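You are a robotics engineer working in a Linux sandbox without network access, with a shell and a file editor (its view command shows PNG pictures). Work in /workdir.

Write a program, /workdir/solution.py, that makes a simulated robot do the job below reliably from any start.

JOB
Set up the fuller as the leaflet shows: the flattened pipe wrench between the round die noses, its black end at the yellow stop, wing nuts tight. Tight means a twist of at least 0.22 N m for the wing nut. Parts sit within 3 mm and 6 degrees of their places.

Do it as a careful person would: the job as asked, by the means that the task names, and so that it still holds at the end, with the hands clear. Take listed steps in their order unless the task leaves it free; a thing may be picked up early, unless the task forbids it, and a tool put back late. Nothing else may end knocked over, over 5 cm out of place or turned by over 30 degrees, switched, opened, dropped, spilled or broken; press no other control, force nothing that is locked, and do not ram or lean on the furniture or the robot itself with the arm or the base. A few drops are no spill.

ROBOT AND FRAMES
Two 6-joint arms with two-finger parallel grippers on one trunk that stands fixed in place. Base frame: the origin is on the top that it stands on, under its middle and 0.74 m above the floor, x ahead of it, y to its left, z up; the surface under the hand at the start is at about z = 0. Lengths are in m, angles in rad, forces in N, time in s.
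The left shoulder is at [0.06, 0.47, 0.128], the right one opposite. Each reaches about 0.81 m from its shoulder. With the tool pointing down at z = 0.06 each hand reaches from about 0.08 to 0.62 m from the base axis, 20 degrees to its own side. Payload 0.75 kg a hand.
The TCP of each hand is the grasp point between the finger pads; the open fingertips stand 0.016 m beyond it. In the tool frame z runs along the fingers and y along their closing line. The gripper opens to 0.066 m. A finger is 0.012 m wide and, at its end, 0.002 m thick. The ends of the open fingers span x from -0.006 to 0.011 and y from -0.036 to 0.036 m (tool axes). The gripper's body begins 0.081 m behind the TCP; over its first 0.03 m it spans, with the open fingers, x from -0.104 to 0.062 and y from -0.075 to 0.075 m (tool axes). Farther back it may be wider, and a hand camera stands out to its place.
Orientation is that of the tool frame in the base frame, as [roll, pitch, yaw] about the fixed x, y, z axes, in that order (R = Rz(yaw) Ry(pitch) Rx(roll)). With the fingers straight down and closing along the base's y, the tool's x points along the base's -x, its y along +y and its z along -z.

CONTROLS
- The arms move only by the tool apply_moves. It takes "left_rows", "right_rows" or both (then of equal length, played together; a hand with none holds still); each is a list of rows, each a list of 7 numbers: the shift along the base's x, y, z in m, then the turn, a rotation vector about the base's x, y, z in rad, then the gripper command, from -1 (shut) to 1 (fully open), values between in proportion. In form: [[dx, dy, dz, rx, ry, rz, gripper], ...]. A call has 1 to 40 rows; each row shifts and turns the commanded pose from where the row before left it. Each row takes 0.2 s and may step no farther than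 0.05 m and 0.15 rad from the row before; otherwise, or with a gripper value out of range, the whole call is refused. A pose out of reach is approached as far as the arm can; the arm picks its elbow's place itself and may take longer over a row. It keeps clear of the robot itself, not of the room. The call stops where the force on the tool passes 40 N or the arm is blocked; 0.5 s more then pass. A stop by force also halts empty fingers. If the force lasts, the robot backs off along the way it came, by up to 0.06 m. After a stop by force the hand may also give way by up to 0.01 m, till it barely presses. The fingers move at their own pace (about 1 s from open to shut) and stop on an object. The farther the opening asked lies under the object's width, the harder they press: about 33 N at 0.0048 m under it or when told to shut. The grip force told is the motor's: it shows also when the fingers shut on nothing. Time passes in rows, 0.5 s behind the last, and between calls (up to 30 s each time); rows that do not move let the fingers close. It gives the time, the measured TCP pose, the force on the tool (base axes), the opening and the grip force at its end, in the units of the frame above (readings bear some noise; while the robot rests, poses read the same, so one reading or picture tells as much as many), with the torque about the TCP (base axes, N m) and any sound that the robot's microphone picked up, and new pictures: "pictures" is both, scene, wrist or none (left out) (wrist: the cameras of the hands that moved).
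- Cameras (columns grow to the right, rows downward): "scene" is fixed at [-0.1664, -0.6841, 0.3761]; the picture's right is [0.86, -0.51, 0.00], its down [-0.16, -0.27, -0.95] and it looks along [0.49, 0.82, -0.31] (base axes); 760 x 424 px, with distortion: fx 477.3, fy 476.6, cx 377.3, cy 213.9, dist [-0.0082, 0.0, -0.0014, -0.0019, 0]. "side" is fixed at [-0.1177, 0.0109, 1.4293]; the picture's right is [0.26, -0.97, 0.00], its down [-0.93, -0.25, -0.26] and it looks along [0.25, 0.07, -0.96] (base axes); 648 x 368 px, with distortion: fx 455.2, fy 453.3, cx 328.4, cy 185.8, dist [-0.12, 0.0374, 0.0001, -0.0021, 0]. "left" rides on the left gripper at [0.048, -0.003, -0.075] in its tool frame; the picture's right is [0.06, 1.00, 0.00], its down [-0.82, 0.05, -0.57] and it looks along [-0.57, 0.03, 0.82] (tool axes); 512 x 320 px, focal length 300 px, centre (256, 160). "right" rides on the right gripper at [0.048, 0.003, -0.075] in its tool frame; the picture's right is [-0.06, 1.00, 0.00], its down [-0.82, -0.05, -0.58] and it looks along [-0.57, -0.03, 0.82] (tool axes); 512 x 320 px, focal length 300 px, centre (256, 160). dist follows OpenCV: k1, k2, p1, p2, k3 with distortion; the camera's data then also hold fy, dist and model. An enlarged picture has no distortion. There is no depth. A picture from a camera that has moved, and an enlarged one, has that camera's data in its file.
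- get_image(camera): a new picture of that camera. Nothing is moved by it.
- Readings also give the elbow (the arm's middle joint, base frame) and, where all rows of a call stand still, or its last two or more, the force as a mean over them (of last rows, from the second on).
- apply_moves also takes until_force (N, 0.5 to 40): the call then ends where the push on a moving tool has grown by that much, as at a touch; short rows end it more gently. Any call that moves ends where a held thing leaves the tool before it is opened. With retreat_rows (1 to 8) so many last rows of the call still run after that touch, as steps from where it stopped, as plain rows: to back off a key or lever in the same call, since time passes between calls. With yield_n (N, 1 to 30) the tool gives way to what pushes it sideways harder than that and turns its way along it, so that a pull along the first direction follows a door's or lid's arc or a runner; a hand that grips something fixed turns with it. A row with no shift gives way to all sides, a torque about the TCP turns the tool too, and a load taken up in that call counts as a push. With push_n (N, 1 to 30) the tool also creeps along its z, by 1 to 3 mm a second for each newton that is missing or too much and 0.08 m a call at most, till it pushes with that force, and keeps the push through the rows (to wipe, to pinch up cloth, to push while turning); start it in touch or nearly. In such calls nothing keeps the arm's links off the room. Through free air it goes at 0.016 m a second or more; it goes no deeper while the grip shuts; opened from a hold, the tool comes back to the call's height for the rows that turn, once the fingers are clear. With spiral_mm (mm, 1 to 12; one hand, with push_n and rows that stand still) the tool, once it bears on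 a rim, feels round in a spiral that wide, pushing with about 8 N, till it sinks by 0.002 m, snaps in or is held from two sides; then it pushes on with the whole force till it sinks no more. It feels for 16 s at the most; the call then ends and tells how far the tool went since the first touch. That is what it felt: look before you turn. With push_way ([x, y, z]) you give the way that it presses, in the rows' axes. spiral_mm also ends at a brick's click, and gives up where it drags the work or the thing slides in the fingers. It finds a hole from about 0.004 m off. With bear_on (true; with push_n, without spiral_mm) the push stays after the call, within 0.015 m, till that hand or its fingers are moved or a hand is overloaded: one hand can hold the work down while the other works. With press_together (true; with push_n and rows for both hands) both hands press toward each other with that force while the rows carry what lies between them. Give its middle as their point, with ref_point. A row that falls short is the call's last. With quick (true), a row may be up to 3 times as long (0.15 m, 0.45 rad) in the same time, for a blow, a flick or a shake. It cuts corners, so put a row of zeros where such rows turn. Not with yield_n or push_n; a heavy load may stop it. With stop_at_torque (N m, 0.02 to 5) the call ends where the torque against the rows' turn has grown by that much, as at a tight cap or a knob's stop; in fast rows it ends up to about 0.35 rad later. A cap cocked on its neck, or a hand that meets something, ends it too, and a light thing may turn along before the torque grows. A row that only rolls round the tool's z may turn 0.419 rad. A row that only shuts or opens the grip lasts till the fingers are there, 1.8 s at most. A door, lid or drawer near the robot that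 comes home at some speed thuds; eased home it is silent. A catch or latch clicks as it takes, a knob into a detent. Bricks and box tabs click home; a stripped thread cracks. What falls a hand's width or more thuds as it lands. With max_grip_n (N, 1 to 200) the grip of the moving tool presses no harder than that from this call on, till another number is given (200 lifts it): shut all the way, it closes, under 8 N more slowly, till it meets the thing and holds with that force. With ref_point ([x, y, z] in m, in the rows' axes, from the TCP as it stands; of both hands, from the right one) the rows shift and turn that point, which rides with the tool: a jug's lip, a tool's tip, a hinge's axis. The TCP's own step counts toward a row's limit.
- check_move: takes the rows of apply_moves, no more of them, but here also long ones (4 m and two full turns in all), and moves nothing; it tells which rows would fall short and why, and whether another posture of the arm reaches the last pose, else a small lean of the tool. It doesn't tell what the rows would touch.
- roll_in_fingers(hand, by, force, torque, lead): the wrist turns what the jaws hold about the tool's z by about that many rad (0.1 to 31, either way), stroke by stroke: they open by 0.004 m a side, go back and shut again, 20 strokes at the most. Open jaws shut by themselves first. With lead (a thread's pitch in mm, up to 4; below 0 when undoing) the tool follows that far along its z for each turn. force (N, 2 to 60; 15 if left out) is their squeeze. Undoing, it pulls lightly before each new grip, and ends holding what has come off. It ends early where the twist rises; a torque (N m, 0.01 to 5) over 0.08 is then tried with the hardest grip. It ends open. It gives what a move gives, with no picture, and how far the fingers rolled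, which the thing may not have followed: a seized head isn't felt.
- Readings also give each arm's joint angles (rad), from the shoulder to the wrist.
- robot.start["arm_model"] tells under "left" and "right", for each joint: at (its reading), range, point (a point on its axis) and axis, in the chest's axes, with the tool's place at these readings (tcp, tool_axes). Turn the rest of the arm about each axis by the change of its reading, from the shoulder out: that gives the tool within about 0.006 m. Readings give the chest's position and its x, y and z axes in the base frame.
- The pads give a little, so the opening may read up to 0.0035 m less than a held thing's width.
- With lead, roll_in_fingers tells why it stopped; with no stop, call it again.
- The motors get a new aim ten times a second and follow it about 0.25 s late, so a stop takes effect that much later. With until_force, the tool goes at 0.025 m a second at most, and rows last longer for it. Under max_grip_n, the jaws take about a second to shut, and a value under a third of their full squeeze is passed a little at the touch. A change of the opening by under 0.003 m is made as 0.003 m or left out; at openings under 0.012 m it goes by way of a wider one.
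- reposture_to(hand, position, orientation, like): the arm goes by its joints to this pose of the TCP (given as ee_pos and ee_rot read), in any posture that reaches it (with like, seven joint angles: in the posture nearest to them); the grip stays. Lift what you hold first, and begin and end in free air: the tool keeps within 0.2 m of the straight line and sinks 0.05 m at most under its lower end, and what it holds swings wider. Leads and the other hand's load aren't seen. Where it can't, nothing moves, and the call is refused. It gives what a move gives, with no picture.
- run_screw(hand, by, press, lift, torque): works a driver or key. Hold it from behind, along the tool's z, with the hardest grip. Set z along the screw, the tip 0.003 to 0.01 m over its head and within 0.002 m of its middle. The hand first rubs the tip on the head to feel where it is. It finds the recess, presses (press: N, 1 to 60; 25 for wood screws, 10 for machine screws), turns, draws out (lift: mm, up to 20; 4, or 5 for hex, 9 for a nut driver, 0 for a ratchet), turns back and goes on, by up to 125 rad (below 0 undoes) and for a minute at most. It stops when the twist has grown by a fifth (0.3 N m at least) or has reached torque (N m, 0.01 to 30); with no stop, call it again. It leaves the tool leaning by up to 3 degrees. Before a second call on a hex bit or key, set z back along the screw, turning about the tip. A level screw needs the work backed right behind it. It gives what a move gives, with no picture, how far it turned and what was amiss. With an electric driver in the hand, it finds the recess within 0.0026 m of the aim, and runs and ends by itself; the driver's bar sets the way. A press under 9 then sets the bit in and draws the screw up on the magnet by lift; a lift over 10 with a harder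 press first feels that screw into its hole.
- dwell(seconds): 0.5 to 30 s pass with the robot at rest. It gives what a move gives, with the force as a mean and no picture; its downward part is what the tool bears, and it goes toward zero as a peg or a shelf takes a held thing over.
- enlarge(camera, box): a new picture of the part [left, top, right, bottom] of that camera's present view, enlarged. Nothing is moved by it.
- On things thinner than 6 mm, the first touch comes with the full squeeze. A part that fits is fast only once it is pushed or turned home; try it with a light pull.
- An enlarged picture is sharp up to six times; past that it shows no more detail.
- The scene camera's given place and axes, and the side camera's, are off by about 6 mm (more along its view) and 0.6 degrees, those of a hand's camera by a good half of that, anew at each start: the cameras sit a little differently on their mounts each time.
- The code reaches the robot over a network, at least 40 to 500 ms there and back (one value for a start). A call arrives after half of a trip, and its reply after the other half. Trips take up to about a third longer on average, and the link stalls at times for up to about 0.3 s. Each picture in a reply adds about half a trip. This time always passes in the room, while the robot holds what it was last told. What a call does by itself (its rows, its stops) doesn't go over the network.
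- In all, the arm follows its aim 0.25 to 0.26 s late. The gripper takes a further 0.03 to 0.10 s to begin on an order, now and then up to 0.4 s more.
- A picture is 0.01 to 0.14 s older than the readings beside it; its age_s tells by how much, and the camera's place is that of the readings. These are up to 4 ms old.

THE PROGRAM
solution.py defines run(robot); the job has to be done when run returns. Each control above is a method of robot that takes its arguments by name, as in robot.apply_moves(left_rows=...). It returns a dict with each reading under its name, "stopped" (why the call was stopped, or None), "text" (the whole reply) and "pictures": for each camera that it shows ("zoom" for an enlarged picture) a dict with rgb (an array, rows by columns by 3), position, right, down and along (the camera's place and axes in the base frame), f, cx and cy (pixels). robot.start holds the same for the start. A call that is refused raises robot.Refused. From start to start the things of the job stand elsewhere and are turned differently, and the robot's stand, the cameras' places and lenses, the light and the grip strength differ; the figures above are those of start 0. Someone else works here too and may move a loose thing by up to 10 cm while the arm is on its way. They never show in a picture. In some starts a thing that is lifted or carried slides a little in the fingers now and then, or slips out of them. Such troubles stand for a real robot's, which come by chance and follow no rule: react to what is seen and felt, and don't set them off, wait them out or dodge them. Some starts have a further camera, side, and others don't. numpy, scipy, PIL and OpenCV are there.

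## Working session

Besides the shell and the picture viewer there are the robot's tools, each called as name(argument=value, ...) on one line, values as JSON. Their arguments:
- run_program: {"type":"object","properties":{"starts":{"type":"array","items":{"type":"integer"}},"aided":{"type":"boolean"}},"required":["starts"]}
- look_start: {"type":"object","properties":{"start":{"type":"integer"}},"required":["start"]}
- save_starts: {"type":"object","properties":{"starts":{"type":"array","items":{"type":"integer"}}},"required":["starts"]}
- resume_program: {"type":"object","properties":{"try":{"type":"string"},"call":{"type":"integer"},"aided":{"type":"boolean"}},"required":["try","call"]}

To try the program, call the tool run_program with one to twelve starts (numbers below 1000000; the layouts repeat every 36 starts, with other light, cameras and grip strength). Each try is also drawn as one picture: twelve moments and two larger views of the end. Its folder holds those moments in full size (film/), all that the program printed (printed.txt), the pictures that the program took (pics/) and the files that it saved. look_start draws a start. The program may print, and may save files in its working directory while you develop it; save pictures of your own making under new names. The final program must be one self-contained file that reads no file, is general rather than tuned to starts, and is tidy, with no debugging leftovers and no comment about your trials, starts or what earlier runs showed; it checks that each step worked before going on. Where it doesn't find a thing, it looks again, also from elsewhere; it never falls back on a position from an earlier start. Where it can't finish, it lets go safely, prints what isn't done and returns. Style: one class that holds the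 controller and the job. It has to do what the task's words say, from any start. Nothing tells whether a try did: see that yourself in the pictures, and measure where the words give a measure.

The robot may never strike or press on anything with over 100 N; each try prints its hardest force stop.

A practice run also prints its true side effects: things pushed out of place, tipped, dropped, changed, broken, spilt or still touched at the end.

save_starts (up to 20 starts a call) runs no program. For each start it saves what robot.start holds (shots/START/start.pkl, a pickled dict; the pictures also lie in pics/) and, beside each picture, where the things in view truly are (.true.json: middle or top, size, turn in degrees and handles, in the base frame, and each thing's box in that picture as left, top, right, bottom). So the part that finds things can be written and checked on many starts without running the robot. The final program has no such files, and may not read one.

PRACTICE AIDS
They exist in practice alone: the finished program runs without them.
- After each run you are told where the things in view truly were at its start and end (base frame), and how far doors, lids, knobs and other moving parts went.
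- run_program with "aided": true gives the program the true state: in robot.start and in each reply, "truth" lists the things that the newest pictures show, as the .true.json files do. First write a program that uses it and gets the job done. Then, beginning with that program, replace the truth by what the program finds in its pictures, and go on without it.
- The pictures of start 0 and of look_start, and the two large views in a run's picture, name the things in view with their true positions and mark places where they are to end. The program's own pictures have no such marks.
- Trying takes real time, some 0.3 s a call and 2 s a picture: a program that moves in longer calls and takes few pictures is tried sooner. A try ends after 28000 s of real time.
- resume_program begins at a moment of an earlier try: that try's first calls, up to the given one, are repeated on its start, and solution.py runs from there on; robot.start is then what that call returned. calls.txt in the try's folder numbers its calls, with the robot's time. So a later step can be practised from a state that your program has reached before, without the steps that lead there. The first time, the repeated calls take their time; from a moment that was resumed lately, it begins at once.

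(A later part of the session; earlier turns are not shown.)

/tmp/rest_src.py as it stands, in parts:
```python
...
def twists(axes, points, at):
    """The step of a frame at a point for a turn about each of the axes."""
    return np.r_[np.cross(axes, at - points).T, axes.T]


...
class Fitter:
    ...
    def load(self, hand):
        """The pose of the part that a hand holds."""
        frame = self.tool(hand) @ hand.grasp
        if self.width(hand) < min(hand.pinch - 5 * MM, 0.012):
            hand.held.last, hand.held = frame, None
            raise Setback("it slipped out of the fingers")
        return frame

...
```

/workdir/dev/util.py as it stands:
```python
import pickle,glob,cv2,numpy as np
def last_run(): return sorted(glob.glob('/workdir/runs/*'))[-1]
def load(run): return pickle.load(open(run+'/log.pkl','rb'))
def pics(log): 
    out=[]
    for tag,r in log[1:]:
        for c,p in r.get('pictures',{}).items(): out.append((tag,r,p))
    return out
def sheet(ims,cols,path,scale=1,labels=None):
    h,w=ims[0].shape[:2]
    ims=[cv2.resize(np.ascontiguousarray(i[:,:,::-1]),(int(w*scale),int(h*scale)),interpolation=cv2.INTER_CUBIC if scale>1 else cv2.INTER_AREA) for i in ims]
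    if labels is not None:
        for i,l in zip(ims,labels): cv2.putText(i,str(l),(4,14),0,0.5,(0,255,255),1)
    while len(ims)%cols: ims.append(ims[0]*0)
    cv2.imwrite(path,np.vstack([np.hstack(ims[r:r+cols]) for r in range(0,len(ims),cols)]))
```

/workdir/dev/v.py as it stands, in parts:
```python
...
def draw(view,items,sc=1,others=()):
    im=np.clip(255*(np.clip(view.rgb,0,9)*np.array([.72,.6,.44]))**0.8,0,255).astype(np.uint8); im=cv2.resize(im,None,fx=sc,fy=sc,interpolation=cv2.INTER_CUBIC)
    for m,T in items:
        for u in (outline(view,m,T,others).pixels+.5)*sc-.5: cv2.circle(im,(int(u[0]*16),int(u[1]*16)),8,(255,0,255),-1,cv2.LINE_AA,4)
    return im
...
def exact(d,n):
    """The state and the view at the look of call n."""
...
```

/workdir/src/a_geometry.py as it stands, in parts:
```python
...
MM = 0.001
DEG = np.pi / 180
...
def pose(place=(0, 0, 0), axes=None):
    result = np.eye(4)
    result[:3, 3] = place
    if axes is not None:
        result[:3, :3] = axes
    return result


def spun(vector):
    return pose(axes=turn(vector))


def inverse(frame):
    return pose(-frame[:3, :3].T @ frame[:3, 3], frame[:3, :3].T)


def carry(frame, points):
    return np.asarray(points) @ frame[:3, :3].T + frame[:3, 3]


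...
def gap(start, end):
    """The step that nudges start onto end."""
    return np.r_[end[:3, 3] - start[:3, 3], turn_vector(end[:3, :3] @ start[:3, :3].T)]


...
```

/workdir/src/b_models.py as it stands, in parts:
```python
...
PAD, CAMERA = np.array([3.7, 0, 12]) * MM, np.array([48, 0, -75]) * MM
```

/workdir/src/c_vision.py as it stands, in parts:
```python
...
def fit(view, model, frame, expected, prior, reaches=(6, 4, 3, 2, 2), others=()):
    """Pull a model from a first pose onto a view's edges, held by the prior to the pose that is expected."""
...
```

View /tmp/s.jpg

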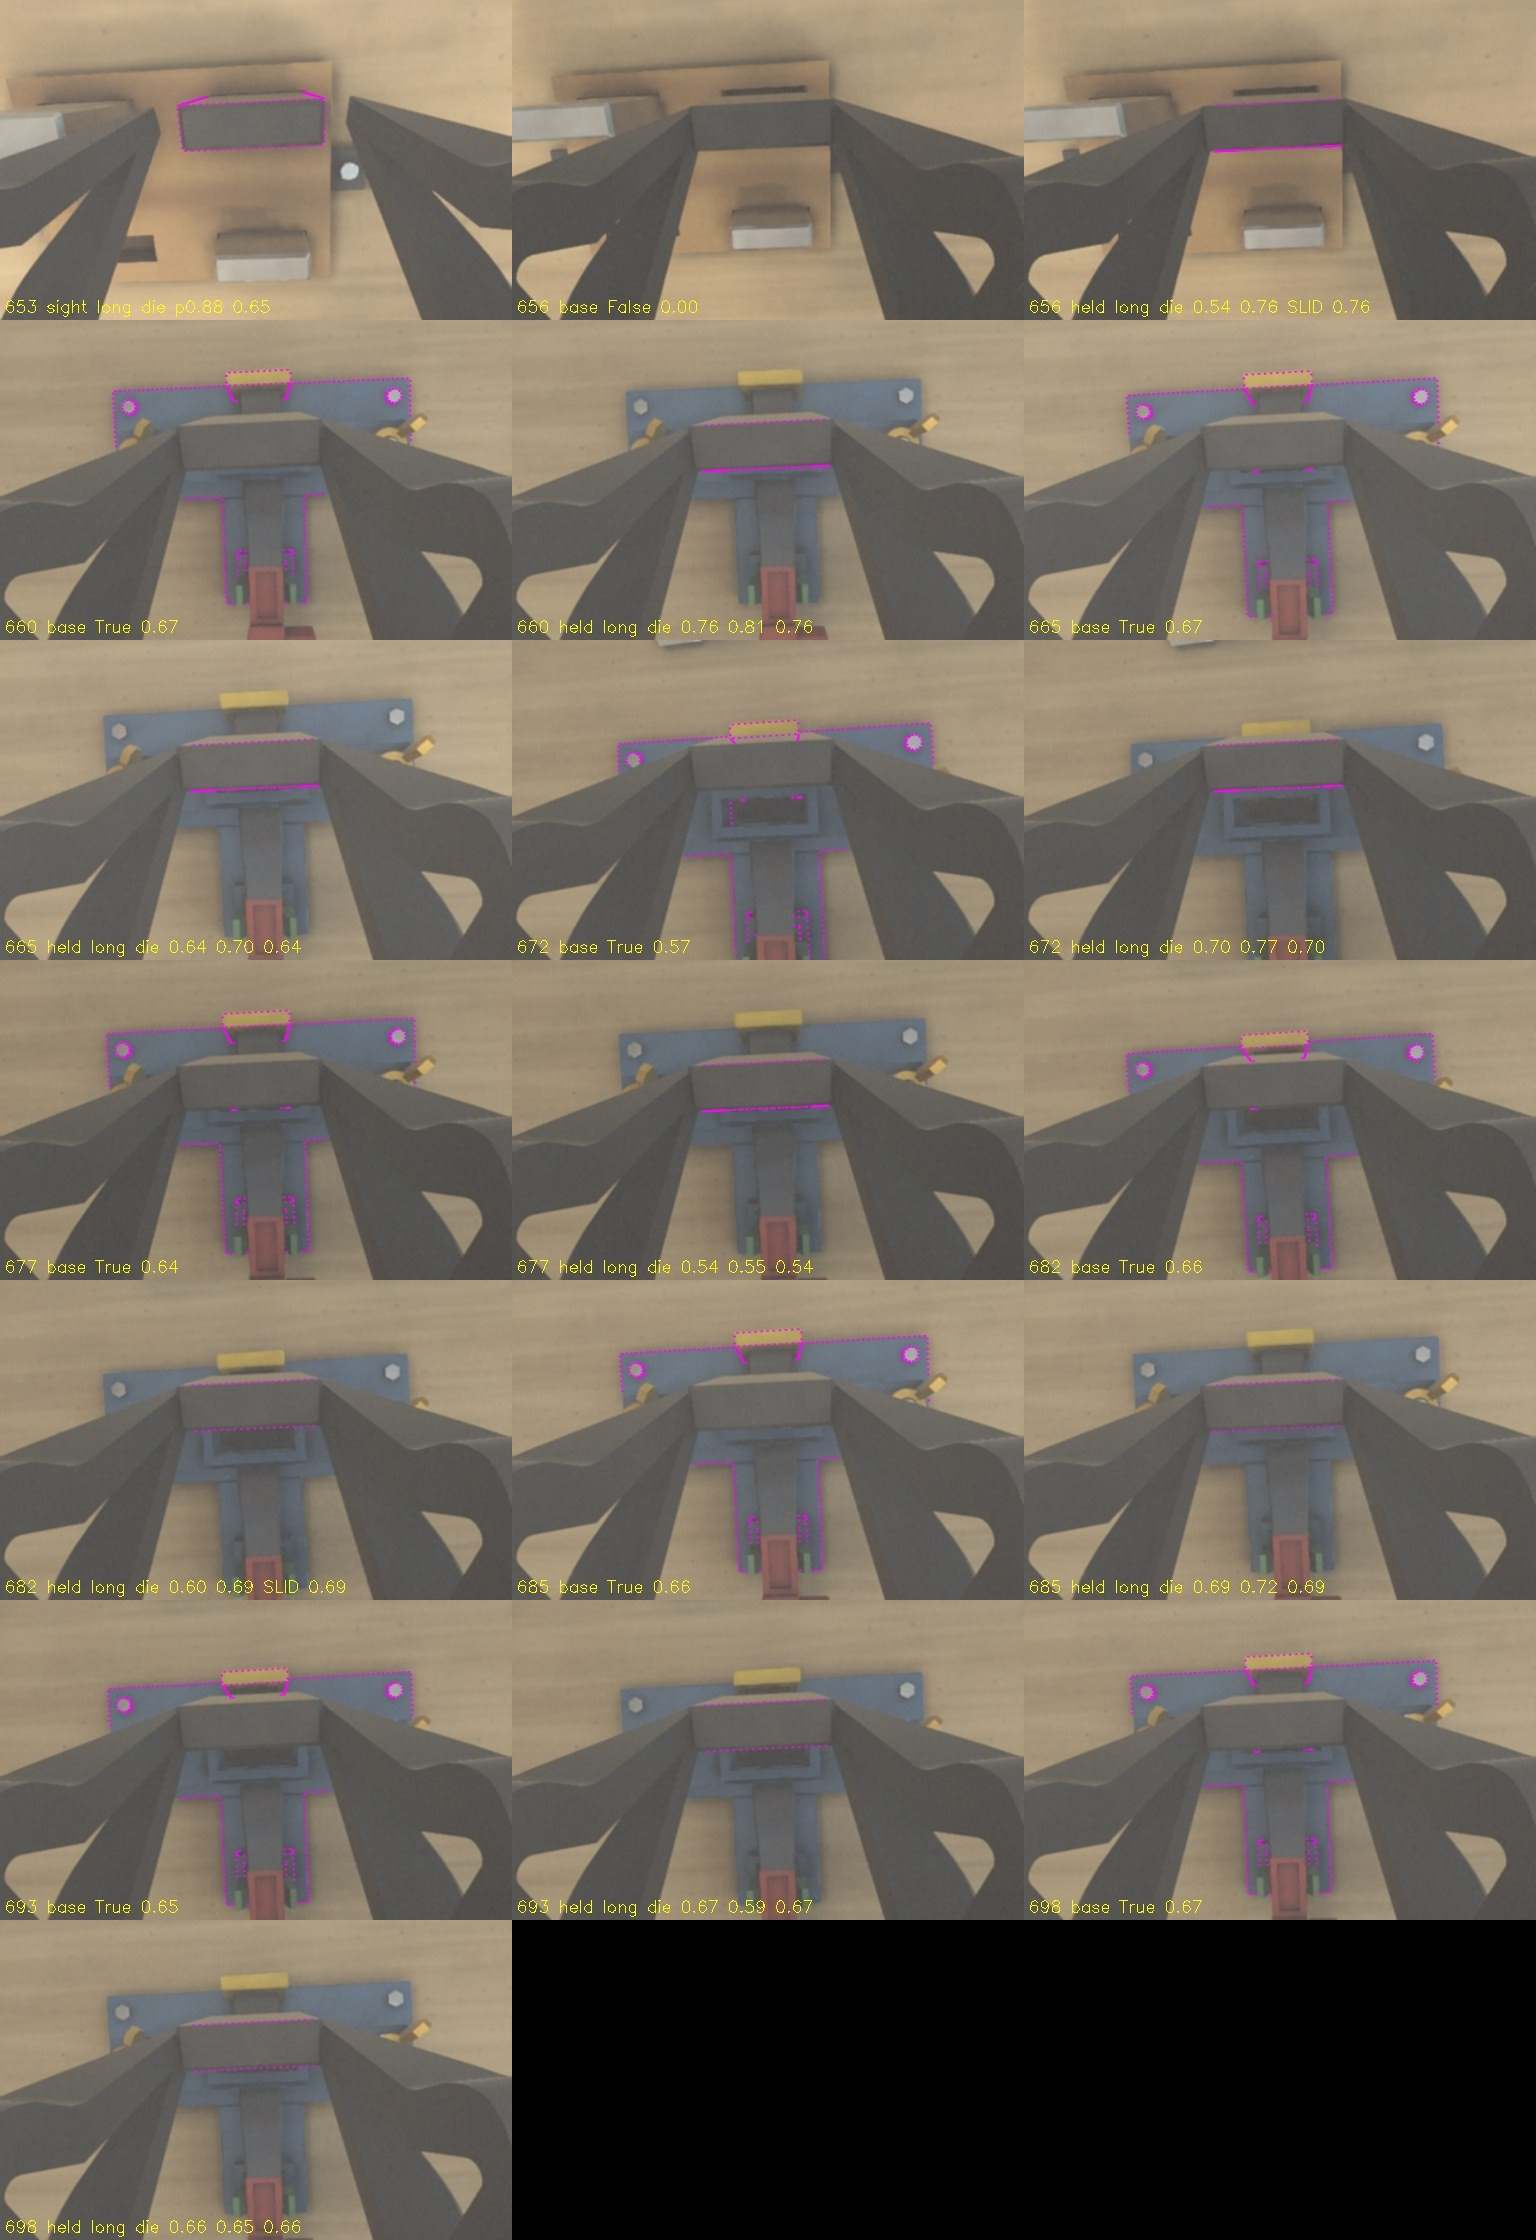

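```bash
cd /workdir; grep -n "def refit" -A32 src/c_vision.py; grep -n "^def fit" -A62 src/c_vision.py; ls runs/049_start749/pics | grep -n "65[3-9]\|66[0-5]"; cat dev/t_state.py
```

```text
190:def refit(view, model, expected, firm, loose, others, guesses=()):
191-    """The model fitted where it is expected under the firm prior; or round there under the loose one, if that fits clearly better."""
192-    stayed = fit(view, model, expected, expected, firm, (5, 3, 2, 2), others)
193-    starts = [expected, *guesses] + [frame for _, frame in slide(view, model, expected, 30, others, 2)]
194-    moved = max((fit(view, model, start, expected, loose, (12, 8, 5, 3, 2, 2), others) for start in starts), key=lambda one: one.support)
195-    stayed.note = moved.note = "%.2f %.2f%s" % (stayed.support, moved.support, " SLID" * bool(moved.support > stayed.support + 0.08))  # dev
196-    return moved if moved.support > stayed.support + 0.08 else stayed
197-
198-
199-def rate(view, model, frame, others, floor=0.0, play=1, reaches=(5, 3, 2, 2)):
200-    """A model fitted near a pose, standing on a floor and tilting by about play degrees, and how convincing that is."""
201-    prior = spread_of([8 * MM] * 2, 2 * MM, [play * DEG] * 2, 8 * DEG)
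202-    found = fit(view, model, frame, raised(frame, floor - lowest(model, frame)), prior, reaches, others)
203-    painted, found.shown = coverage(view, model, found.frame, others)
204-    found.score = found.support * np.sqrt(painted)
205-    found.painted = painted  # dev
206-    return found
207-
208-
209-def confirm(views, model, frame, others, floor=0.0, play=1):
210-    """A find: the score of a pose over all views that show it, and that pose as the best of them sees it."""
211-    fits = []
212-    for view in views:
213-        distance = length(frame[:3, 3] - view.frame[:3, 3])
214-        if distance < 0.7 and coverage(view, model, frame, others)[1] > 0.35:
215-            found = rate(view, model, frame, others, floor)
216-            fits.append((found.shown ** 2 * (0.4 / max(distance, 0.2)) ** 2, found))
217-    score = sum(weight * found.score for weight, found in fits) / (sum(weight for weight, _ in fits) + 0.15)
218-    best = max(fits, key=lambda one: one[0] * one[1].score ** 2)[1].frame if fits else frame
219-    return Record(score=score, frame=best, floor=floor, play=play)
220-
221-
222-def settle(views, model, frame, others):
131:def fit(view, model, frame, expected, prior, reaches=(6, 4, 3, 2, 2), others=()):
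132-    """Pull a model from a first pose onto a view's edges, held by the prior to the pose that is expected."""
133-    seen, support, count = np.zeros((6, 6)), 0.0, 0.0
134-    for reach in reaches:
135-        line = outline(view, model, frame, others)
136-        count = line.weights.sum()
137-        if count < 3:
138-            return Record(frame=frame, seen=np.zeros((6, 6)), support=0.0, count=count)
139-        offsets, trust = seek(view, line, reach)
140-        slopes = pull(view, carry(frame, line.points), line.normals, frame[:3, 3])
141-        noise = 1.0 + 0.25 * reach
142-        step = np.zeros(6)
143-        for scale in (0.6 * reach, 0.35 * reach, 0.3 * reach):
144-            misses = offsets - slopes @ step
145-            weights = line.weights * trust / (1 + (misses / scale) ** 2) ** 2 / noise ** 2
146-            seen = slopes.T @ (slopes * weights[:, None])
147-            step = np.linalg.solve(seen + prior, slopes.T @ (weights * offsets) + prior @ gap(frame, expected))
148-        frame = nudged(frame, step)
149-        support = (line.weights * trust * np.exp(-0.5 * (misses / 0.9) ** 2)).sum() / count
150-    return Record(frame=frame, seen=seen, support=support, count=count)
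151-
152-
153-def coverage(view, model, frame, others=()):
154-    """The share of a model's shown faces that have their paint, and the share of its front that is shown."""
155-    to_eye = unit(carry(inverse(frame), view.frame[:3, 3]) - model.faces[:, :3])
156-    facing = (to_eye * model.faces[:, 3:6]).sum(axis=1)
157-    faces, facing = model.faces[facing > 0], facing[facing > 0]
158-    shown = unhidden(view, model, frame, faces[:, :3], others)
159-    if not shown.any():
160-        return 0.0, 0.0
161-    pixels = project(view, carry(inverse(view.frame) @ frame, faces[shown, :3]))
162-    return np.average(likeness(view, pixels, faces[shown, 6]), weights=facing[shown]), facing[shown].sum() / facing.sum()
163-
164-
165-def slide(view, model, frame, reach, others=(), count=1):
166-    """Scores and poses, best first, that lay the model on the picture when it is shifted across it by up to reach px."""
167-    line = outline(view, model, frame, others)
168-    line = Record(**{name: values[::len(line.pixels) // 120 + 1] for name, values in vars(line).items()})
169-    if len(line.pixels) < 6:
170-        return []
171-    level = int(np.clip(np.log2(reach / 6), 0, 3))
172-    step = 1.25 * 2 ** level
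173-    offsets = step * np.arange(-(reach // step), reach // step + 1)
174-    shifts = np.dstack(np.meshgrid(offsets, offsets))
175-    pixels = line.pixels[:, None, None] + shifts
176-    normals = line.normals[:, None, None] * max(step, 1.6)
177-    if level not in view.blurred:
178-        view.blurred[level] = cv2.GaussianBlur(view.rgb, (0, 0), 0.35 * step)
179-    contrast = np.linalg.norm(np.subtract(*sample(view.blurred[level], np.array([pixels + 0.7 * normals, pixels - 0.7 * normals]))), axis=-1)
180-    inner, outer = likeness(view, pixels - normals, line.paints), likeness(view, pixels + normals, line.paints)
181-    match = np.where(line.rim[:, None, None], inner * (1 - 0.6 * outer), 0.7 * np.maximum(inner, outer))
182-    free = sample(view.free, pixels) * line.weights[:, None, None]
183-    scores = (free * contrast / (contrast + 0.06) * (0.2 + 0.8 * match)).sum(axis=0) / (free.sum(axis=0) + 0.3 * line.weights.sum())
184-    peaks = np.flatnonzero(scores >= cv2.dilate(scores, np.ones((5, 5))))
185-    depth = carry(inverse(view.frame) @ frame, line.points)[:, 2].mean()
186-    return [(scores.flat[peak], nudged(frame, view.frame[:3, :2] @ shifts.reshape(-1, 2)[peak] * depth / view.focal))
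187-            for peak in peaks[np.argsort(-scores.ravel()[peaks])[:count]]]
188-
189-
190-def refit(view, model, expected, firm, loose, others, guesses=()):
191-    """The model fitted where it is expected under the firm prior; or round there under the loose one, if that fits clearly better."""
192-    stayed = fit(view, model, expected, expected, firm, (5, 3, 2, 2), others)
193-    starts = [expected, *guesses] + [frame for _, frame in slide(view, model, expected, 30, others, 2)]
--
351:def fit_mount(pictures, mount, width):
352-    """The camera's true pose in the tool frame, from the outline of the open fingers in its pictures."""
353-    grey = cv2.GaussianBlur(np.mean([picture["rgb"].mean(axis=2) for picture in pictures], axis=0).astype(np.float32), (0, 0), 0.7)
354-    view = Record(focal=pictures[0]["f"], centre=np.array([pictures[0]["cx"], pictures[0]["cy"]]) - 0.5, frame=np.eye(4))
355-    shares = np.linspace(0.1, 0.9, 12)[:, None]
356-    lines = [(side, finger_points(a + shares * (b - a), side, width)) for side in BOTH for a, b in FINGER_LINES]
357-    points, prior = np.vstack([line for _, line in lines]), spread_of([4 * MM] * 3, [0.3 * DEG] * 3)
358-    tool = inverse(mount)
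359-    for reach in (36, 30, 20, 12, 8, 4, 3, 2):
360-        pixels = project(view, carry(tool, points))
361-        ends = pixels.reshape(len(lines), -1, 2)
362-        normals = np.repeat(unit(ends[:, -1] - ends[:, 0])[:, ::-1] * (1, -1) * [[side] for side, _ in lines], len(shares), axis=0)
363-        steps = np.arange(-reach, reach + 0.01, 0.25)
364-        places = pixels[:, None] + steps[:, None] * normals[:, None]
365-        profile, inside = sample(grey, places), sample(np.ones_like(grey), places) > 0.99
366-        rise = np.log((profile[:, 6:] + 1) / (profile[:, :-6] + 1)) * inside[:, 6:] * inside[:, :-6]
367-        rise = rise if reach > 4 else rise * (profile[:, 6:] + profile[:, :-6])
368-        offsets, found = steps[3:-3][rise.argmax(axis=1)], rise.max(axis=1) > 0.3 * np.median(rise.max(axis=1))
369-        slopes, step = pull(view, carry(tool, points), normals, np.zeros(3)), np.zeros(6)
370-        about_camera = np.r_[np.zeros(3), gap(tool, inverse(mount))[3:]]
371-        about_camera[:3] = (inverse(mount) @ inverse(tool))[:3, 3]
372-        for scale in (1.0, 0.4, 0.2, 0.1):
373-            weights = found / (1 + ((offsets - slopes @ step) / (scale * reach + 0.2)) ** 2) ** 2
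374-            step = np.linalg.solve(slopes.T @ (slopes * weights[:, None]) + prior, slopes.T @ (weights * offsets) + prior @ about_camera)
375-        tool = pose(step[:3], turn(step[3:])) @ tool
376-    return inverse(tool)
423:654_left.json
424:654_left.png
425:660_left.json
426:660_left.png
exec(open('/workdir/dev/v.py').read())
def state(run, call):
    F = Fitter.__new__(Fitter); vars(F).update(pickle.load(open('/workdir/runs/%s/c%04d.pkl'%(run,call),'rb')))
    F.kinds=all_kinds_cached()
    for p in F.parts:
        old=p.kind; p.kind=F.kinds[p.name]; p.model=p.kind.model
        if p.goal is not None: p.goal=min(p.kind.goals,key=lambda g:abs(g-p.goal).sum())
    F.allowed=lambda *a:True; F.make_room=lambda h:None; F.trace=lambda *a:None
    return F
_K=[]
def all_kinds_cached():
    if not _K: _K.append(all_kinds())
    return _K[0]
def tilt_of(h): return np.degrees(np.arccos(-(h.frame@h.grip)[2,2].clip(-1,1)))
```

```bash
cd /workdir; ls runs/049_start749/pics | tail -n +418 | head -30 | tr '\n' ' '; sed -n 1,130p src/c_vision.py; cat dev/hooks.py | head -80
```

```text
635_left.png 641_left.json 641_left.png 648_left.json 648_left.png 654_left.json 654_left.png 660_left.json 660_left.png 666_left.json 666_left.png 672_left.json 672_left.png 678_left.json 678_left.png 686_left.json 686_left.png 690_left.json 690_left.png 701_right.json 701_right.png 703_right.json 703_right.png 705_right.json 705_right.png 708_right.json 708_right.png 712_right.json 712_right.png 717_right.json 

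# ---------------------------------------------------------------- pictures

# Each paint against the table's colour: mean and spread of warmth, greenness and lightness (logarithms).
PAINTS = {BLUE: ((-0.68, -0.06, -0.47), (0.11, 0.04, 0.3)), YELLOW: ((0.4, 0.15, -0.25), (0.14, 0.06, 0.3)),
          GREEN: ((-0.32, 0.16, -0.5), (0.1, 0.06, 0.3)), RED: ((0.18, -0.29, -0.47), (0.15, 0.08, 0.3)),
          BRASS: ((0.34, 0.085, -0.3), (0.11, 0.055, 0.35)), BLACK: ((-0.31, -0.06, -0.68), (0.1, 0.04, 0.2)),
          STEEL: ((-0.29, -0.04, -0.18), (0.1, 0.035, 0.25)), WOOD: ((0.11, -0.035, -0.38), (0.06, 0.03, 0.2)),
          PAPER: ((-0.3, -0.03, 0.25), (0.08, 0.035, 0.2))}
# The warmth and greenness that all paints fade to in the shade.
HAZE = (-0.35, -0.05)
# How well a model has to explain a picture.
CONVINCING, FAINT, DOUBTFUL = 0.42, 0.3, 0.2


def camera_of(picture):
    u, _, v = np.linalg.svd(np.c_[picture["right"], picture["down"], picture["along"]])
    return pose(picture["position"], u @ v)


def project(view, points):
    """Pixels of points that are given in the camera's frame."""
    return points[..., :2] / np.maximum(points[..., 2:], 0.005) * view.focal + view.centre


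def rays(view, pixels):
    return np.c_[(pixels - view.centre) / view.focal, np.ones(len(pixels))] @ view.frame[:3, :3].T


def on_level(view, pixels, height):
    """Where the pixels' rays meet a level plane."""
    ways = rays(view, pixels)
    return view.frame[:3, 3] + ways * (height - view.frame[2, 3]) / np.minimum(ways[:, 2:], -0.02)


def sample(image, pixels):
    flat = pixels.reshape(-1, 2).astype(np.float32)
    padded = np.pad(flat, ((0, 1024 - len(flat) % 1024), (0, 0))).reshape(-1, 1024, 2)
    values = cv2.remap(image, padded, None, cv2.INTER_LINEAR).reshape(-1, *image.shape[2:])
    return values[:len(flat)].reshape(*pixels.shape[:-1], *image.shape[2:])


def finger_points(points, side, width):
    return (points + Y * width / 2) * (1, side, 1)


def make_view(picture, frame, mount, width, table):
    """A hand camera's picture, prepared for fitting. Mount is the camera's pose in the tool frame."""
    rgb = cv2.GaussianBlur(picture["rgb"].astype(np.float32), (0, 0), 0.8) / np.float32(table)
    view = Record(rgb=rgb, focal=picture["f"], centre=np.array([picture["cx"], picture["cy"]]) - 0.5, frame=frame, blurred={})
    free = np.ones(rgb.shape[:2], np.uint8)
    for side, points in itertools.product(BOTH, FINGER):
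        pixels = project(view, carry(inverse(mount), finger_points(points, side, width)))
        cv2.fillConvexPoly(free, cv2.convexHull(pixels.round().astype(np.int32)), 0)
    view.free = cv2.erode(free, np.ones((5, 5), np.uint8), borderValue=0).astype(np.float32)
    red, green, blue = np.moveaxis(np.log(rgb + 0.01), 2, 0)
    hues, lightness, view.likeness = (red - blue, green - (red + blue) / 2), (red + green + blue) / 3, {}
    for paint, (mean, spread) in PAINTS.items():
        lighter = lightness - mean[2]
        misses = [(hue - own - 0.7 * (own - haze) * np.minimum(lighter, 0)) / sigma for hue, own, haze, sigma in zip(hues, mean, HAZE, spread)]
        view.likeness[paint] = 1 / (1 + (sum(miss ** 2 for miss in misses + [lighter / spread[2]]) / 4) ** 3)
    return view


def likeness(view, pixels, paints):
    """How well the picture matches each row's paint at that row's pixels."""
    result = np.zeros(pixels.shape[:-1], np.float32)
    for paint in np.unique(paints).astype(int):
        result[paints == paint] = sample(view.likeness[paint], pixels[paints == paint])
    return result


def unhidden(view, model, frame, points, others):
    """Which of a model's points the view shows, with the fingers, the model itself and other things in the way."""
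    seen = carry(inverse(view.frame) @ frame, points)
    shown = (seen[:, 2] > 0.02) & (sample(view.free, project(view, seen)) > 0.99)
    for other, place in [(model, frame)] + list(others):
        into = inverse(place)
        shown[shown] = ~hidden(other.solids, carry(into @ frame, points[shown]), carry(into, view.frame[:3, 3]))
    return shown


def outline(view, model, frame, others=()):
    """The edge samples that a view shows: their points and pixels, outward normals in the picture, and paints."""
    edges = model.edges
    to_eye = carry(inverse(frame), view.frame[:3, 3]) - edges[:, :3]
    first, second = (to_eye * edges[:, 6:9]).sum(axis=1) > 0, (to_eye * edges[:, 9:12]).sum(axis=1) > 0
    keep = np.where(model.smooth, first != second, first | second)
    keep[keep] = unhidden(view, model, frame, edges[keep, :3], others)
    edges, into = edges[keep], inverse(view.frame) @ frame
    pixels, ahead, outside = (project(view, carry(into, edges[:, :3] + 1e-4 * way))
                              for way in (0, edges[:, 3:6], edges[:, 6:9] + edges[:, 9:12]))
    normals = unit(ahead - pixels)[:, ::-1] * (1, -1)
    normals *= np.where((normals * (outside - pixels)).sum(axis=1, keepdims=True) < 0, -1, 1)
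    weights = np.clip(np.linalg.norm(ahead - pixels, axis=1) * model.spacing / 1e-4 / 4, 0.05, 1)
    return Record(points=edges[:, :3], pixels=pixels, normals=normals, paints=edges[:, 12], rim=(first != second)[keep], weights=weights)


def seek(view, line, reach):
    """For each edge sample, the offset (px) along its normal to the likeliest edge in the picture, and the trust in it."""
    steps = np.arange(-reach - 2, reach + 2.01, 0.5)
    pixels = line.pixels[:, None] + steps[:, None] * line.normals[:, None]
    along = line.normals[:, None, ::-1] * (1, -1)
    profile = sum(sample(view.rgb, pixels + shift * along) for shift in (-1.5, 0, 1.5)) / 3
    slope = np.linalg.norm(profile[:, 2:] - profile[:, :-2], axis=2)
    before, peak, after = slope[:, 2:-4], slope[:, 3:-3], slope[:, 4:-2]
    painted = likeness(view, pixels, line.paints)
    inner, outer = painted[:, :-8], painted[:, 8:]
    match = np.where(line.rim[:, None], inner * (1 - 0.6 * outer), 0.7 * np.maximum(inner, outer))
    trust = peak ** 2 / (peak ** 2 + 0.02 ** 2) * (0.2 + 0.8 * match) * (peak >= before) * (peak > after)
    trust *= sample(view.free, pixels[:, 4:-4]) > 0.99
    best = (trust * np.exp(-0.5 * (steps[4:-4] / (0.6 * reach)) ** 2)).argmax(axis=1)
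    rows = np.arange(len(best))
    before, peak, after = before[rows, best], peak[rows, best], after[rows, best]
    return steps[4:-4][best] + 0.25 * (before - after) / np.minimum(before - 2 * peak + after, -1e-9), trust[rows, best]


def pull(view, points, normals, pivot):
    """How far (px) points move along their normals for each part of a step of their thing about the pivot."""
    seen = carry(inverse(view.frame), points)
    slope = (np.c_[normals, -(normals * seen[:, :2]).sum(axis=1) / seen[:, 2]] * view.focal / seen[:, 2:]) @ view.frame[:3, :3].T
    return np.c_[slope, np.cross(points - pivot, slope)]


def spread_of(*sigmas):
    """The information matrix of independent errors."""
    return np.diag(1 / np.hstack(sigmas) ** 2)




# ---- development hooks
import pickle, traceback, time, os
np.set_printoptions(linewidth=200, suppress=True, precision=1)
class Recorder:
    def __init__(self, robot):
        self.r, self.start, self.Refused, self.n = robot, robot.start, robot.Refused, 0
        self.log = [("start", {}, self.bare(robot.start))]
    def bare(self, reply):
        return {k: ({c: {a: b for a, b in p.items() if a != "rgb"} for c, p in v.items()} if k == "pictures" else v) for k, v in reply.items()}
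    def __getattr__(self, name):
        def call(**kw):
            self.n += 1
            if self.n > globals().get("MAX_CALLS", 1300) or self.log[-1][2].get("t", 0) - self.start["t"] > globals().get("MAX_TIME", 2600):
                print("DEV LIMIT"); raise KeyboardInterrupt
            reply = getattr(self.r, name)(**kw)
            self.log.append((name, kw, self.bare(reply)))
            return reply
        return call
def _trace(self, *words):
    with open("trace.txt", "a") as f:
        print("%d %.0fs" % (getattr(self.robot, "n", 0), self.now["t"]), *(("%.2f" % w) if isinstance(w, (float, np.floating)) else w for w in words), file=f)
def _snap(self, view, label, model, frame, others, score, step):
    self.trace("  " + label, float(score), step * 1e3)
    im = np.clip(255 * (np.clip(view.rgb, 0, 9) * np.array([.72, .6, .44])) ** 0.7, 0, 255).astype(np.uint8)[:, :, ::-1].copy()
    for u in outline(view, model, frame, others).pixels:
        cv2.circle(im, (int(u[0] * 16), int(u[1] * 16)), 8, (255, 0, 255), -1, cv2.LINE_AA, 4)
    cv2.putText(im, "%d %s %.2f" % (self.robot.n, label, score), (4, 312), 0, 0.55, (0, 255, 255), 1)
    cv2.imwrite("s%04d_%s.jpg" % (self.robot.n, label.replace(" ", "_")), im, [1, 88])
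def _finds(self, label, finds, views=(), kind=None, others=()):
    if finds or views: self.trace(label, [(round(float(f.score), 2), (f.frame[:3, 3] * 1e3).round().astype(int).tolist(), f.frame[2, :3].round(1).tolist(), round(f.floor * 1e3)) for f in finds[:3]])
    for i, v in enumerate(views if finds else ()):
        im = np.clip(255 * (np.clip(v.rgb, 0, 9) * np.array([.72, .6, .44])) ** 0.7, 0, 255).astype(np.uint8)[:, :, ::-1].copy()
        for u in outline(v, kind.model, finds[0].frame, others).pixels:
            cv2.circle(im, (int(u[0] * 16), int(u[1] * 16)), 8, (255, 0, 255), -1, cv2.LINE_AA, 4)
        cv2.putText(im, "%d exam %.2f" % (self.robot.n, finds[0].score), (4, 312), 0, 0.55, (0, 255, 255), 1)
        cv2.imwrite("s%04d_exam%d.jpg" % (self.robot.n, i), im, [1, 88])
Fitter.trace_finds = _finds
def _checkpoint(self, label):
    self.trace("CHECKPOINT", label)
    pickle.dump({k: v for k, v in vars(self).items() if k not in ("robot", "views", "now")}, open("c%04d.pkl" % self.robot.n, "wb"))
GL = []
import copy, sys
STATES = {}
_look = Fitter.look
def _look2(F, hand):
    v = _look(F, hand)
    STATES[F.robot.n] = dict(errors=F.errors.copy(), doubt=F.doubt.copy(), things=[{k: copy.copy(x) for k, x in vars(t).items() if k in ('frame', 'floor', 'seat', 'leeway', 'tight', 'last')} for t in F.things],
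        hands=[dict(grasp=h.grasp, held=h.held and [p is h.held for p in F.parts].index(True), pinch=getattr(h, 'pinch', 0), roll_play=getattr(h, 'roll_play', 1), joints=h.joints, opening=h.opening) for h in F.hands],
        by=sys._getframe(1).f_code.co_name)
    return v
Fitter.look = _look2
Fitter.trace, Fitter.snap, Fitter.checkpoint = _trace, _snap, _checkpoint
def resumed(rec):
    F = Fitter.__new__(Fitter); vars(F).update(pickle.load(open(RESUME, "rb"))); F.robot, F.now = rec, rec.start; vars(F).setdefault("shunned", [])
    F.kinds = all_kinds()
    for p in F.parts:
        p.kind = F.kinds[p.name]; p.model = p.kind.model
        if p.goal is not None: p.goal = min(p.kind.goals, key=lambda g: abs(g - p.goal).sum())
    return F
def run(robot):
    rec = Recorder(robot); F = resumed(rec) if "RESUME" in globals() else Fitter(rec); t0 = time.process_time()
    try:
        EXPERIMENT(F) if "EXPERIMENT" in globals() else F.work()
    except KeyboardInterrupt:
        pass
    except Exception:
        F.trace(traceback.format_exc()); print("CRASH", traceback.format_exc()[-300:])
    F.trace("END cpu", time.process_time() - t0)
    pickle.dump(GL, open("glides.pkl", "wb")); pickle.dump(STATES, open("states.pkl", "wb"))
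    pickle.dump(rec.log, open("log.pkl", "wb"))
```

```bash
cd /workdir; ls dev; cat dev/v.py; cat src/f_core.py
```

```text
P.json
basefit.py
build.py
calib.py
calls.py
cand.pkl
e1.py
e2.py
e3.py
e4.py
e5.py
e6.py
exp_base.py
fing.pkl
fing.py
hooks.py
kin.py
layouts.py
models0.py
replay.py
res.sh
sheet.py
slips.py
t_anchor.py
t_cmd.py
t_col.py
t_find.py
t_find2.py
t_fric.py
t_keep.py
t_plan.py
t_state.py
t_wr.py
tr.sh
util.py
v.py
x_cand.py
x_drop.py
x_id.py
x_keep.py
x_keep2.py
x_l3.py
x_nut1.py
x_nut2.py
x_nut3.py
x_nut4.py
x_nut5.py
x_post.py
x_shape.py
x_sl.py
x_wr.py
import sys,time; sys.path.insert(0,'/workdir/dev')
from util import *
for f in('a_geometry','b_models','c_vision'): exec(compile(open(f'/workdir/src/{f}.py').read(),f,'exec'))
def tool_of(r,h): return pose(r[h+'_ee_pos'],Rotation.from_euler('xyz',r[h+'_ee_rot']).as_matrix())
def hand_pics(L,h): return [(tag,r,r['pictures'][h] if h in r['pictures'] else r['pictures']['zoom']) for tag,r in L[1:] if h in r.get('pictures',{}) or ('zoom' in r.get('pictures',{}) and r.get('hand')==h and tag[0]=='Z')]
def draw(view,items,sc=1,others=()):
    im=np.clip(255*(np.clip(view.rgb,0,9)*np.array([.72,.6,.44]))**0.8,0,255).astype(np.uint8); im=cv2.resize(im,None,fx=sc,fy=sc,interpolation=cv2.INTER_CUBIC)
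    for m,T in items:
        for u in (outline(view,m,T,others).pixels+.5)*sc-.5: cv2.circle(im,(int(u[0]*16),int(u[1]*16)),8,(255,0,255),-1,cv2.LINE_AA,4)
    return im
def setup(L,h):
    P=[x for x in hand_pics(L,h) if x[2]['f']<301 and x[1][h+'_width']>0.064]
    m0=inverse(tool_of(P[0][1],h))@camera_of(P[0][2]); m=fit_mount([p for _,_,p in P[:6]],m0,0.066)
    px=np.vstack([p['rgb'][:90:3,::3].reshape(-1,3) for _,_,p in P[:9]]).astype(float); k=(px[:,0]>px[:,2]*1.08)
    return m0,m,table_colour([p for _,_,p in P[:9]])
_src=''.join(open(f).read() for f in sorted(glob.glob('/workdir/src/[d-y]*.py'))); open('/tmp/rest_src.py','w').write(_src); exec(compile(_src,'/tmp/rest_src.py','exec'))
def truth_frames(st):
    out=[]
    for t in st['truth']:
        n=t['name']; k={'die guide':('guide',90),'stock rest':('rest',90),'flattened pipe wrench':('wrench',-90),'spacer sleeve':('sleeve',0),'wing nut':('nut',0),'short round-nosed die':('short',90),'long round-nosed die':('long',90),'leaflet':('leaflet',90)}.get(n)
        if k is None: continue
        T=pose([*t['centre'][:2],0.004 if k[0] in('short','long') else 0],turn(Z*(t['yaw']+k[1])*DEG))
        if k[0]=='wrench': T=T@pose([0,-0.011,0])
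        out.append((k[0],T))
        if k[0]=='short': out.append(('rack',pose([t['centre'][0]+.035,t['centre'][1]-.04,0])))
    return out
def calibrated(d):
    L=load(d); st=L[0][1]; F=Fitter(Record(start=st)); V=[]
    t=[t for t in st['truth'] if t['name'].startswith('short round')][0]['centre']; F.base.frame=pose([t[0]+.031,t[1]+.28,0])
    for hand in F.hands:
        m0,hand.mount,hand.table=setup(L,hand.name)
        for tag,r,p in hand_pics(L,hand.name):
            V.append(F.view(hand,p,backward(hand.arm,tool_of(r,hand.name)),r[hand.name+'_width'])); V[-1].tag=tag
    for rnd in(0,1):
        F.doubt=np.diag(ALL_ERRORS**2); n=0
        for v in V:
            F.forget(v.hand,9); v.frame=F.tool(v.hand,v.joints)@v.hand.mount
            if coverage(v,F.base.model,F.base.frame)[1]>.3 and (rnd or v.tag=='survey'): n+=F.anchor(v,reach=0 if rnd else 45)
    for v in V: F.forget(v.hand,9); v.frame=F.tool(v.hand,v.joints)@v.hand.mount
    return F,V,truth_frames(st)
def pic_at(d,n,h=None):
    """The picture of call n of a run, and its reply."""
    d=d if d.startswith('/') else '/workdir/runs/'+d
    L=load(d); r=L[n][2]; h=h or [c for c in r['pictures']][0]
    k=sum(h in x[2].get('pictures',{}) for x in L[:n]); p=dict(r['pictures'][h])
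    p['rgb']=cv2.imread(sorted(glob.glob('%s/pics/*_%s.png'%(d,h)))[k])[:,:,::-1]
    return h,p,r
def state_at(d,n):
    d=d if d.startswith('/') else '/workdir/runs/'+d
    c=[c for c in sorted(glob.glob(d+'/c*.pkl')) if int(c[-8:-4])<=n][-1]
    F=Fitter.__new__(Fitter); vars(F).update(pickle.load(open(c,'rb'))); return F
def view_at(d,n,F=None):
    F=F or state_at(d,n); h,p,r=pic_at(d,n); hand=[x for x in F.hands if x.name==h][0]; F.now=r
    hand.joints=backward(hand.arm,tool_of(r,h)); v=F.view(hand,p,hand.joints,r[h+'_width']); v.raw=p['rgb']; return F,v
_C={}
def exact(d,n):
    """The state and the view at the look of call n."""
    import copy
    d=d if d.startswith('/') else '/workdir/runs/'+d
    if d not in _C: _C.clear(); _C[d]=(pickle.load(open(d+'/states.pkl','rb')),state_at(d,9999),load(d),{h:sorted(glob.glob('%s/pics/*_%s.png'%(d,h))) for h in('left','right')})
    S,F,L,files=_C[d]; s=copy.deepcopy(S[n]); F.errors,F.doubt=s['errors'],s['doubt']; F.snap=F.trace=lambda *a:None
    for t,x in zip(F.things,s['things']): vars(t).update(x)
    for h,x in zip(F.hands,s['hands']): vars(h).update(x); h.held=None if x['held'] is None else F.parts[x['held']]
    r=F.now=L[n][2]; h=list(r['pictures'])[0]; hand=F.hands[h=='right']; p=dict(r['pictures'][h])
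    p['rgb']=cv2.imread(files[h][sum(h in x[2].get('pictures',{}) for x in L[:n])])[:,:,::-1]
    v=F.view(hand,p,hand.joints,r[h+'_width']); v.raw=p['rgb']; v.by=s['by']; return F,v
def looks(d): return {n:s['by'] for n,s in pickle.load(open('/workdir/runs/'+d+'/states.pkl','rb')).items()}


# The spread of an arm's unknown errors: lasting joint offsets, passing ones, the tool's mounting, the arm's stand.
ARM_ERRORS = np.r_[np.array([0.7, 0.3, 0.3, 2.2, 1.6, 3.0, 0.05, 0.05, 0.07, 0.12, 0.2, 0.15]) * DEG,
                   [1 * MM] * 3, [0.15 * DEG] * 3, [1.5 * MM] * 3, [0.25 * DEG] * 3]
ALL_ERRORS = np.r_[ARM_ERRORS, ARM_ERRORS, 0.03, 0.03, 8 * DEG]
STICTION = np.array([5, 8, 6, 2, 1, 5]) * 1e-3
RELAY_COST, TOW_COST, RESCUE_COST, DETOUR_COST = 4, 12, 10, 20
SLANTS = [(0, 1), (12, 0), (12, 1), (22, 0), (22, 1), (32, 1), (42, 1)]
BEARING, TRAVEL_PACE = 7.5, 0.035
# The twist (N m) that the wing nuts get beyond the wrist's own friction.
TIGHTENING = 0.5
# The places over which the left hand, and mirrored the right one, looks all round.
OUTLOOKS = [(0.272, 0.258, 0.28), (0.34, 0.12, 0.25), (0.2, 0.2, 0.2), (0.34, 0.42, 0.22)]


class Setback(Exception):
    """A step did not work out and has to be tried anew."""


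class Fitter:
    """The controller of both arms and the job of setting up the fuller."""

    def __init__(self, robot):
        self.robot, self.now = robot, robot.start
        self.hands = [self.new_hand("left", 1, 0), self.new_hand("right", -1, 24)]
        self.errors, self.doubt = np.zeros(len(ALL_ERRORS)), np.diag(ALL_ERRORS ** 2)
        self.kinds = all_kinds()
        self.base = Record(model=base_shape(), frame=None, leeway=3)
        self.rack = Record(model=rack_shape(), frame=None, leeway=2)
        self.leaflet = Record(model=leaflet_shape(), frame=None, leeway=0.5)
        self.parts = [Record(name=name, kind=kind, model=kind.model, frame=None, leeway=1, floor=0.0, play=1, last=None,
                             home=None, examined=[], goal=None, seat=None, tight=False) for name, kind in self.kinds.items() for _ in kind.goals]
        self.mishaps, self.shunned = Counter(), []
        self.trunk = Record(model=robot_shape(), frame=np.eye(4), leeway=0.4)
        self.walls = Record(model=Record(skin=wall_points()), frame=None, leeway=0.8)
        self.things = [self.trunk, self.base, self.rack, self.leaflet] + self.parts

    # ------------------------------------------------------------ where the hands truly are

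    def new_hand(self, name, side, first):
        hand = Record(name=name, side=side, arm=arm_of(self.now["arm_model"][name], self.now["chest position"]),
                      slots=np.arange(first, first + 24), slack=np.zeros(6), opening=OPEN, held=None, grasp=None, table=None)
        hand.mount = inverse(self.reading(hand)) @ camera_of(self.now["pictures"][name])
        hand.joints = backward(hand.arm, self.reading(hand))
        return hand

    def reading(self, hand):
        return pose(self.now[hand.name + "_ee_pos"], Rotation.from_euler("xyz", self.now[hand.name + "_ee_rot"]).as_matrix())

    def corrections(self, hand):
        """The joint offsets, the stand's displacement and the tool's, as learnt from the pictures of the base."""
        lasting, passing, tool, stand = self.errors[hand.slots].reshape(4, 6)
        shoulder = pose(hand.arm.points[1])
        return lasting + passing, nudged(shoulder, stand) @ inverse(shoulder), nudged(np.eye(4), tool)

    def tool(self, hand, joints=None):
        """The true pose of the tool at these joint readings, or at the present ones."""
        offsets, stand, tool = self.corrections(hand)
        return stand @ forward(hand.arm, (hand.joints if joints is None else joints) + offsets)[0] @ tool

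    def joints_for(self, hand, frame):
        offsets, stand, tool = self.corrections(hand)
        return backward(hand.arm, inverse(stand) @ frame @ inverse(tool)) - offsets

    def forget(self, hand, amount):
        """Let the passing offsets fade, as they do when the arm moves or its load changes."""
        keep = np.ones(len(self.errors))
        keep[hand.slots[6:12]] = np.exp(-amount)
        self.errors *= keep
        self.doubt = self.doubt * np.outer(keep, keep) + np.diag((1 - keep ** 2) * ALL_ERRORS ** 2)

    def sway(self, view, point):
        """How each error would seem to move a thing at this point in the view."""
        hand = view.hand
        tool, axes, points = forward(hand.arm, view.joints + self.corrections(hand)[0])
        joints, turned = twists(axes, points, point), tool[:3, :3]
        result = np.zeros((6, len(self.errors)))
        result[:, hand.slots] = -np.c_[joints, joints, np.r_[turned, 0 * turned], twists(turned.T, tool[:3, 3], point),
                                       np.eye(6, 3), twists(np.eye(3), hand.arm.points[1], point)]
        return result

    def anchor(self, view, others=(), reach=30, least=0.24):
        """Fit the base in a view, up to reach px from where it is expected, and learn the arm's errors from it."""
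        base = self.base
        if outline(view, base.model, base.frame, others).weights.sum() < 15:
            return False
        sway = self.sway(view, base.frame[:3, 3])
        sway[[0, 1, 5], [-3, -2, -1]] = 1
        expected = sway @ self.doubt @ sway.T + np.diag(np.r_[[0.1 * MM] * 3, [0.03 * DEG] * 3] ** 2)
        prior = np.linalg.inv(expected)
        found = fit(view, base.model, base.frame, base.frame, prior, (5, 3, 2, 2), others)
        starts = [base.frame] + [frame for _, frame in slide(view, base.model, base.frame, reach, others, reach // 15)]
        for start in starts:
            other = fit(view, base.model, start, base.frame, prior, (14, 10, 7, 5, 3, 2, 2), others)
            found = other if other.support > found.support + 0.02 else found
        view.support = found.support  # dev
        if found.support < least:
            return False
        gain = self.doubt @ sway.T @ prior
        change = gain @ gap(base.frame, found.frame)
        self.errors += change
        self.doubt -= gain @ (expected - np.linalg.inv(prior + found.seen)) @ gain.T
        base.frame = nudged(base.frame, [change[-3], change[-2], 0, 0, 0, change[-1]])
        for part in self.parts:
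            if part.seat is not None:
                part.frame = base.frame @ part.seat
        view.frame = self.tool(view.hand, view.joints) @ view.hand.mount
        return True

    def view(self, hand, picture, joints, width):
        view = make_view(picture, self.tool(hand, joints) @ hand.mount, hand.mount, width, hand.table)
        view.hand, view.joints = hand, joints
        return view
```

```bash
cd /workdir; cat > /tmp/t2.py <<'E'
exec(open('/workdir/dev/v.py').read())
d='049_start749'
ims=[]
for n in (653,656,660):
    F,v=exact(d,n); im=v.raw[60:180,150:370].astype(float); im=np.clip((im-40)*1.8,0,255).astype(np.uint8)
    ims.append(cv2.resize(im,None,fx=3.5,fy=3.5,interpolation=cv2.INTER_CUBIC))
F,v=exact(d,656); hand=v.hand; model=hand.held.model
expected, tool, others = F.load(hand), F.tool(hand), F.others()
freedoms = np.c_[np.r_[tool[:3, :3], np.zeros((3, 3))], twists(tool[:3, :3].T, carry(tool, PAD), expected[:3, 3])]
firm, loose = (np.linalg.inv(freedoms @ np.diag(np.r_[shift, 0.4 * MM, shift, hand.roll_play * DEG, angle, 0.7 * DEG] ** 2) @ freedoms.T) for shift, angle in ((0.7 * MM, 0.7 * DEG), (4 * MM, 10 * DEG)))
np.set_printoptions(precision=1,suppress=True)
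for n in (656,660,665):
  F2,v2=exact(d,n); t2=F2.tool(v2.hand); e2=t2@inverse(tool)@expected
  fr = np.c_[np.r_[t2[:3, :3], np.zeros((3, 3))], twists(t2[:3, :3].T, carry(t2, PAD), e2[:3, 3])]
  firm, loose = (np.linalg.inv(fr @ np.diag(np.r_[shift, 0.4 * MM, shift, hand.roll_play * DEG, angle, 0.7 * DEG] ** 2) @ fr.T) for shift, angle in ((0.7 * MM, 0.7 * DEG), (4 * MM, 10 * DEG)))
  s=fit(v2,model,e2,e2,firm,(5,3,2,2),others); print(n,'stayed',round(s.support,2),round(s.count,1))
  if n==656: ims.append(draw(v2,[(model,s.frame)],3.5)[210:630,525:1295])
  for a in (0,6,-6,13,-13,22,-22):
    st=t2 @ pose(PAD) @ spun(Y * a * DEG) @ pose(-PAD) @ inverse(t2)@e2
    f=fit(v2,model,st,e2,loose,(12,8,5,3,2,2),others); print('  ',a,round(f.support,2),round(f.count,1),round(f.support*f.count,1),gap(inverse(t2)@e2,inverse(t2)@f.frame)*1e3)
cv2.imwrite('/tmp/s.jpg',np.vstack([np.hstack(ims[:2]),np.hstack(ims[2:4])])[:,:,::-1])
E
python3 /tmp/t2.py
```

```text
656 stayed 0.05 69.3
   0 0.06 70.9 4.3 [ 0.7 -0.   0.7  0.1  9.1 -0.1]
   6 0.04 70.2 3.1 [ 3.3  0.   1.2 -0.1 75.2  0.2]
   -6 0.05 77.0 4.1 [  0.1  -0.    0.2   0.2 -17.6  -0.5]
   13 0.05 73.9 3.7 [  8.2   0.    2.4  -0.3 167.2  -0.4]
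   -13 0.06 76.9 4.5 [ -0.8  -0.   -0.1  -0.  -32.7   0.1]
   22 0.05 81.1 3.7 [ 14.    0.    4.8  -0.  278.6  -0.1]
   -22 0.06 75.2 4.2 [ -16.6   -0.    -6.9    0.4 -317.1    0.1]
660 stayed 0.08 68.3
   0 0.08 68.7 5.8 [ 0.4  0.  -0.2 -0.1  8.8  0.1]
   6 0.1 72.1 7.5 [  7.3   0.    1.8  -0.6 158.3   1.3]
   -6 0.06 77.0 4.7 [ -0.   -0.    0.2  -0.1 -18.7   0.2]
   13 0.09 74.6 7.0 [  8.1   0.    2.9  -0.7 182.5   1. ]
   -13 0.09 74.1 7.0 [ -14.    -0.    -5.1   -0.1 -272.4   -0. ]
   22 0.08 82.0 7.0 [ 15.4   0.    5.9  -0.7 329.1   0.5]
   -22 0.12 75.4 8.8 [ -16.9    0.    -7.1   -0.7 -328.     1.1]
665 stayed 0.05 68.5
   0 0.04 69.0 2.9 [ 0.8  0.   0.2 -0.1 16.7  0.2]
   6 0.05 73.4 4.0 [  7.3  -0.    2.5   0.1 142.7  -0.1]
   -6 0.04 72.8 3.0 [ -0.8   0.   -0.2  -0.2 -23.9   0.3]
   13 0.07 76.5 5.5 [  9.8  -0.    3.5   0.2 194.1  -0.2]
   -13 0.04 73.5 2.9 [  -9.3   -0.    -3.7    0.1 -188.4   -0.1]
   22 0.08 82.8 6.7 [ 17.4  -0.1   5.    0.6 352.9   0.7]
   -22 0.04 74.9 2.7 [ -15.8    0.    -6.1   -0.  -305.9    0. ]
```

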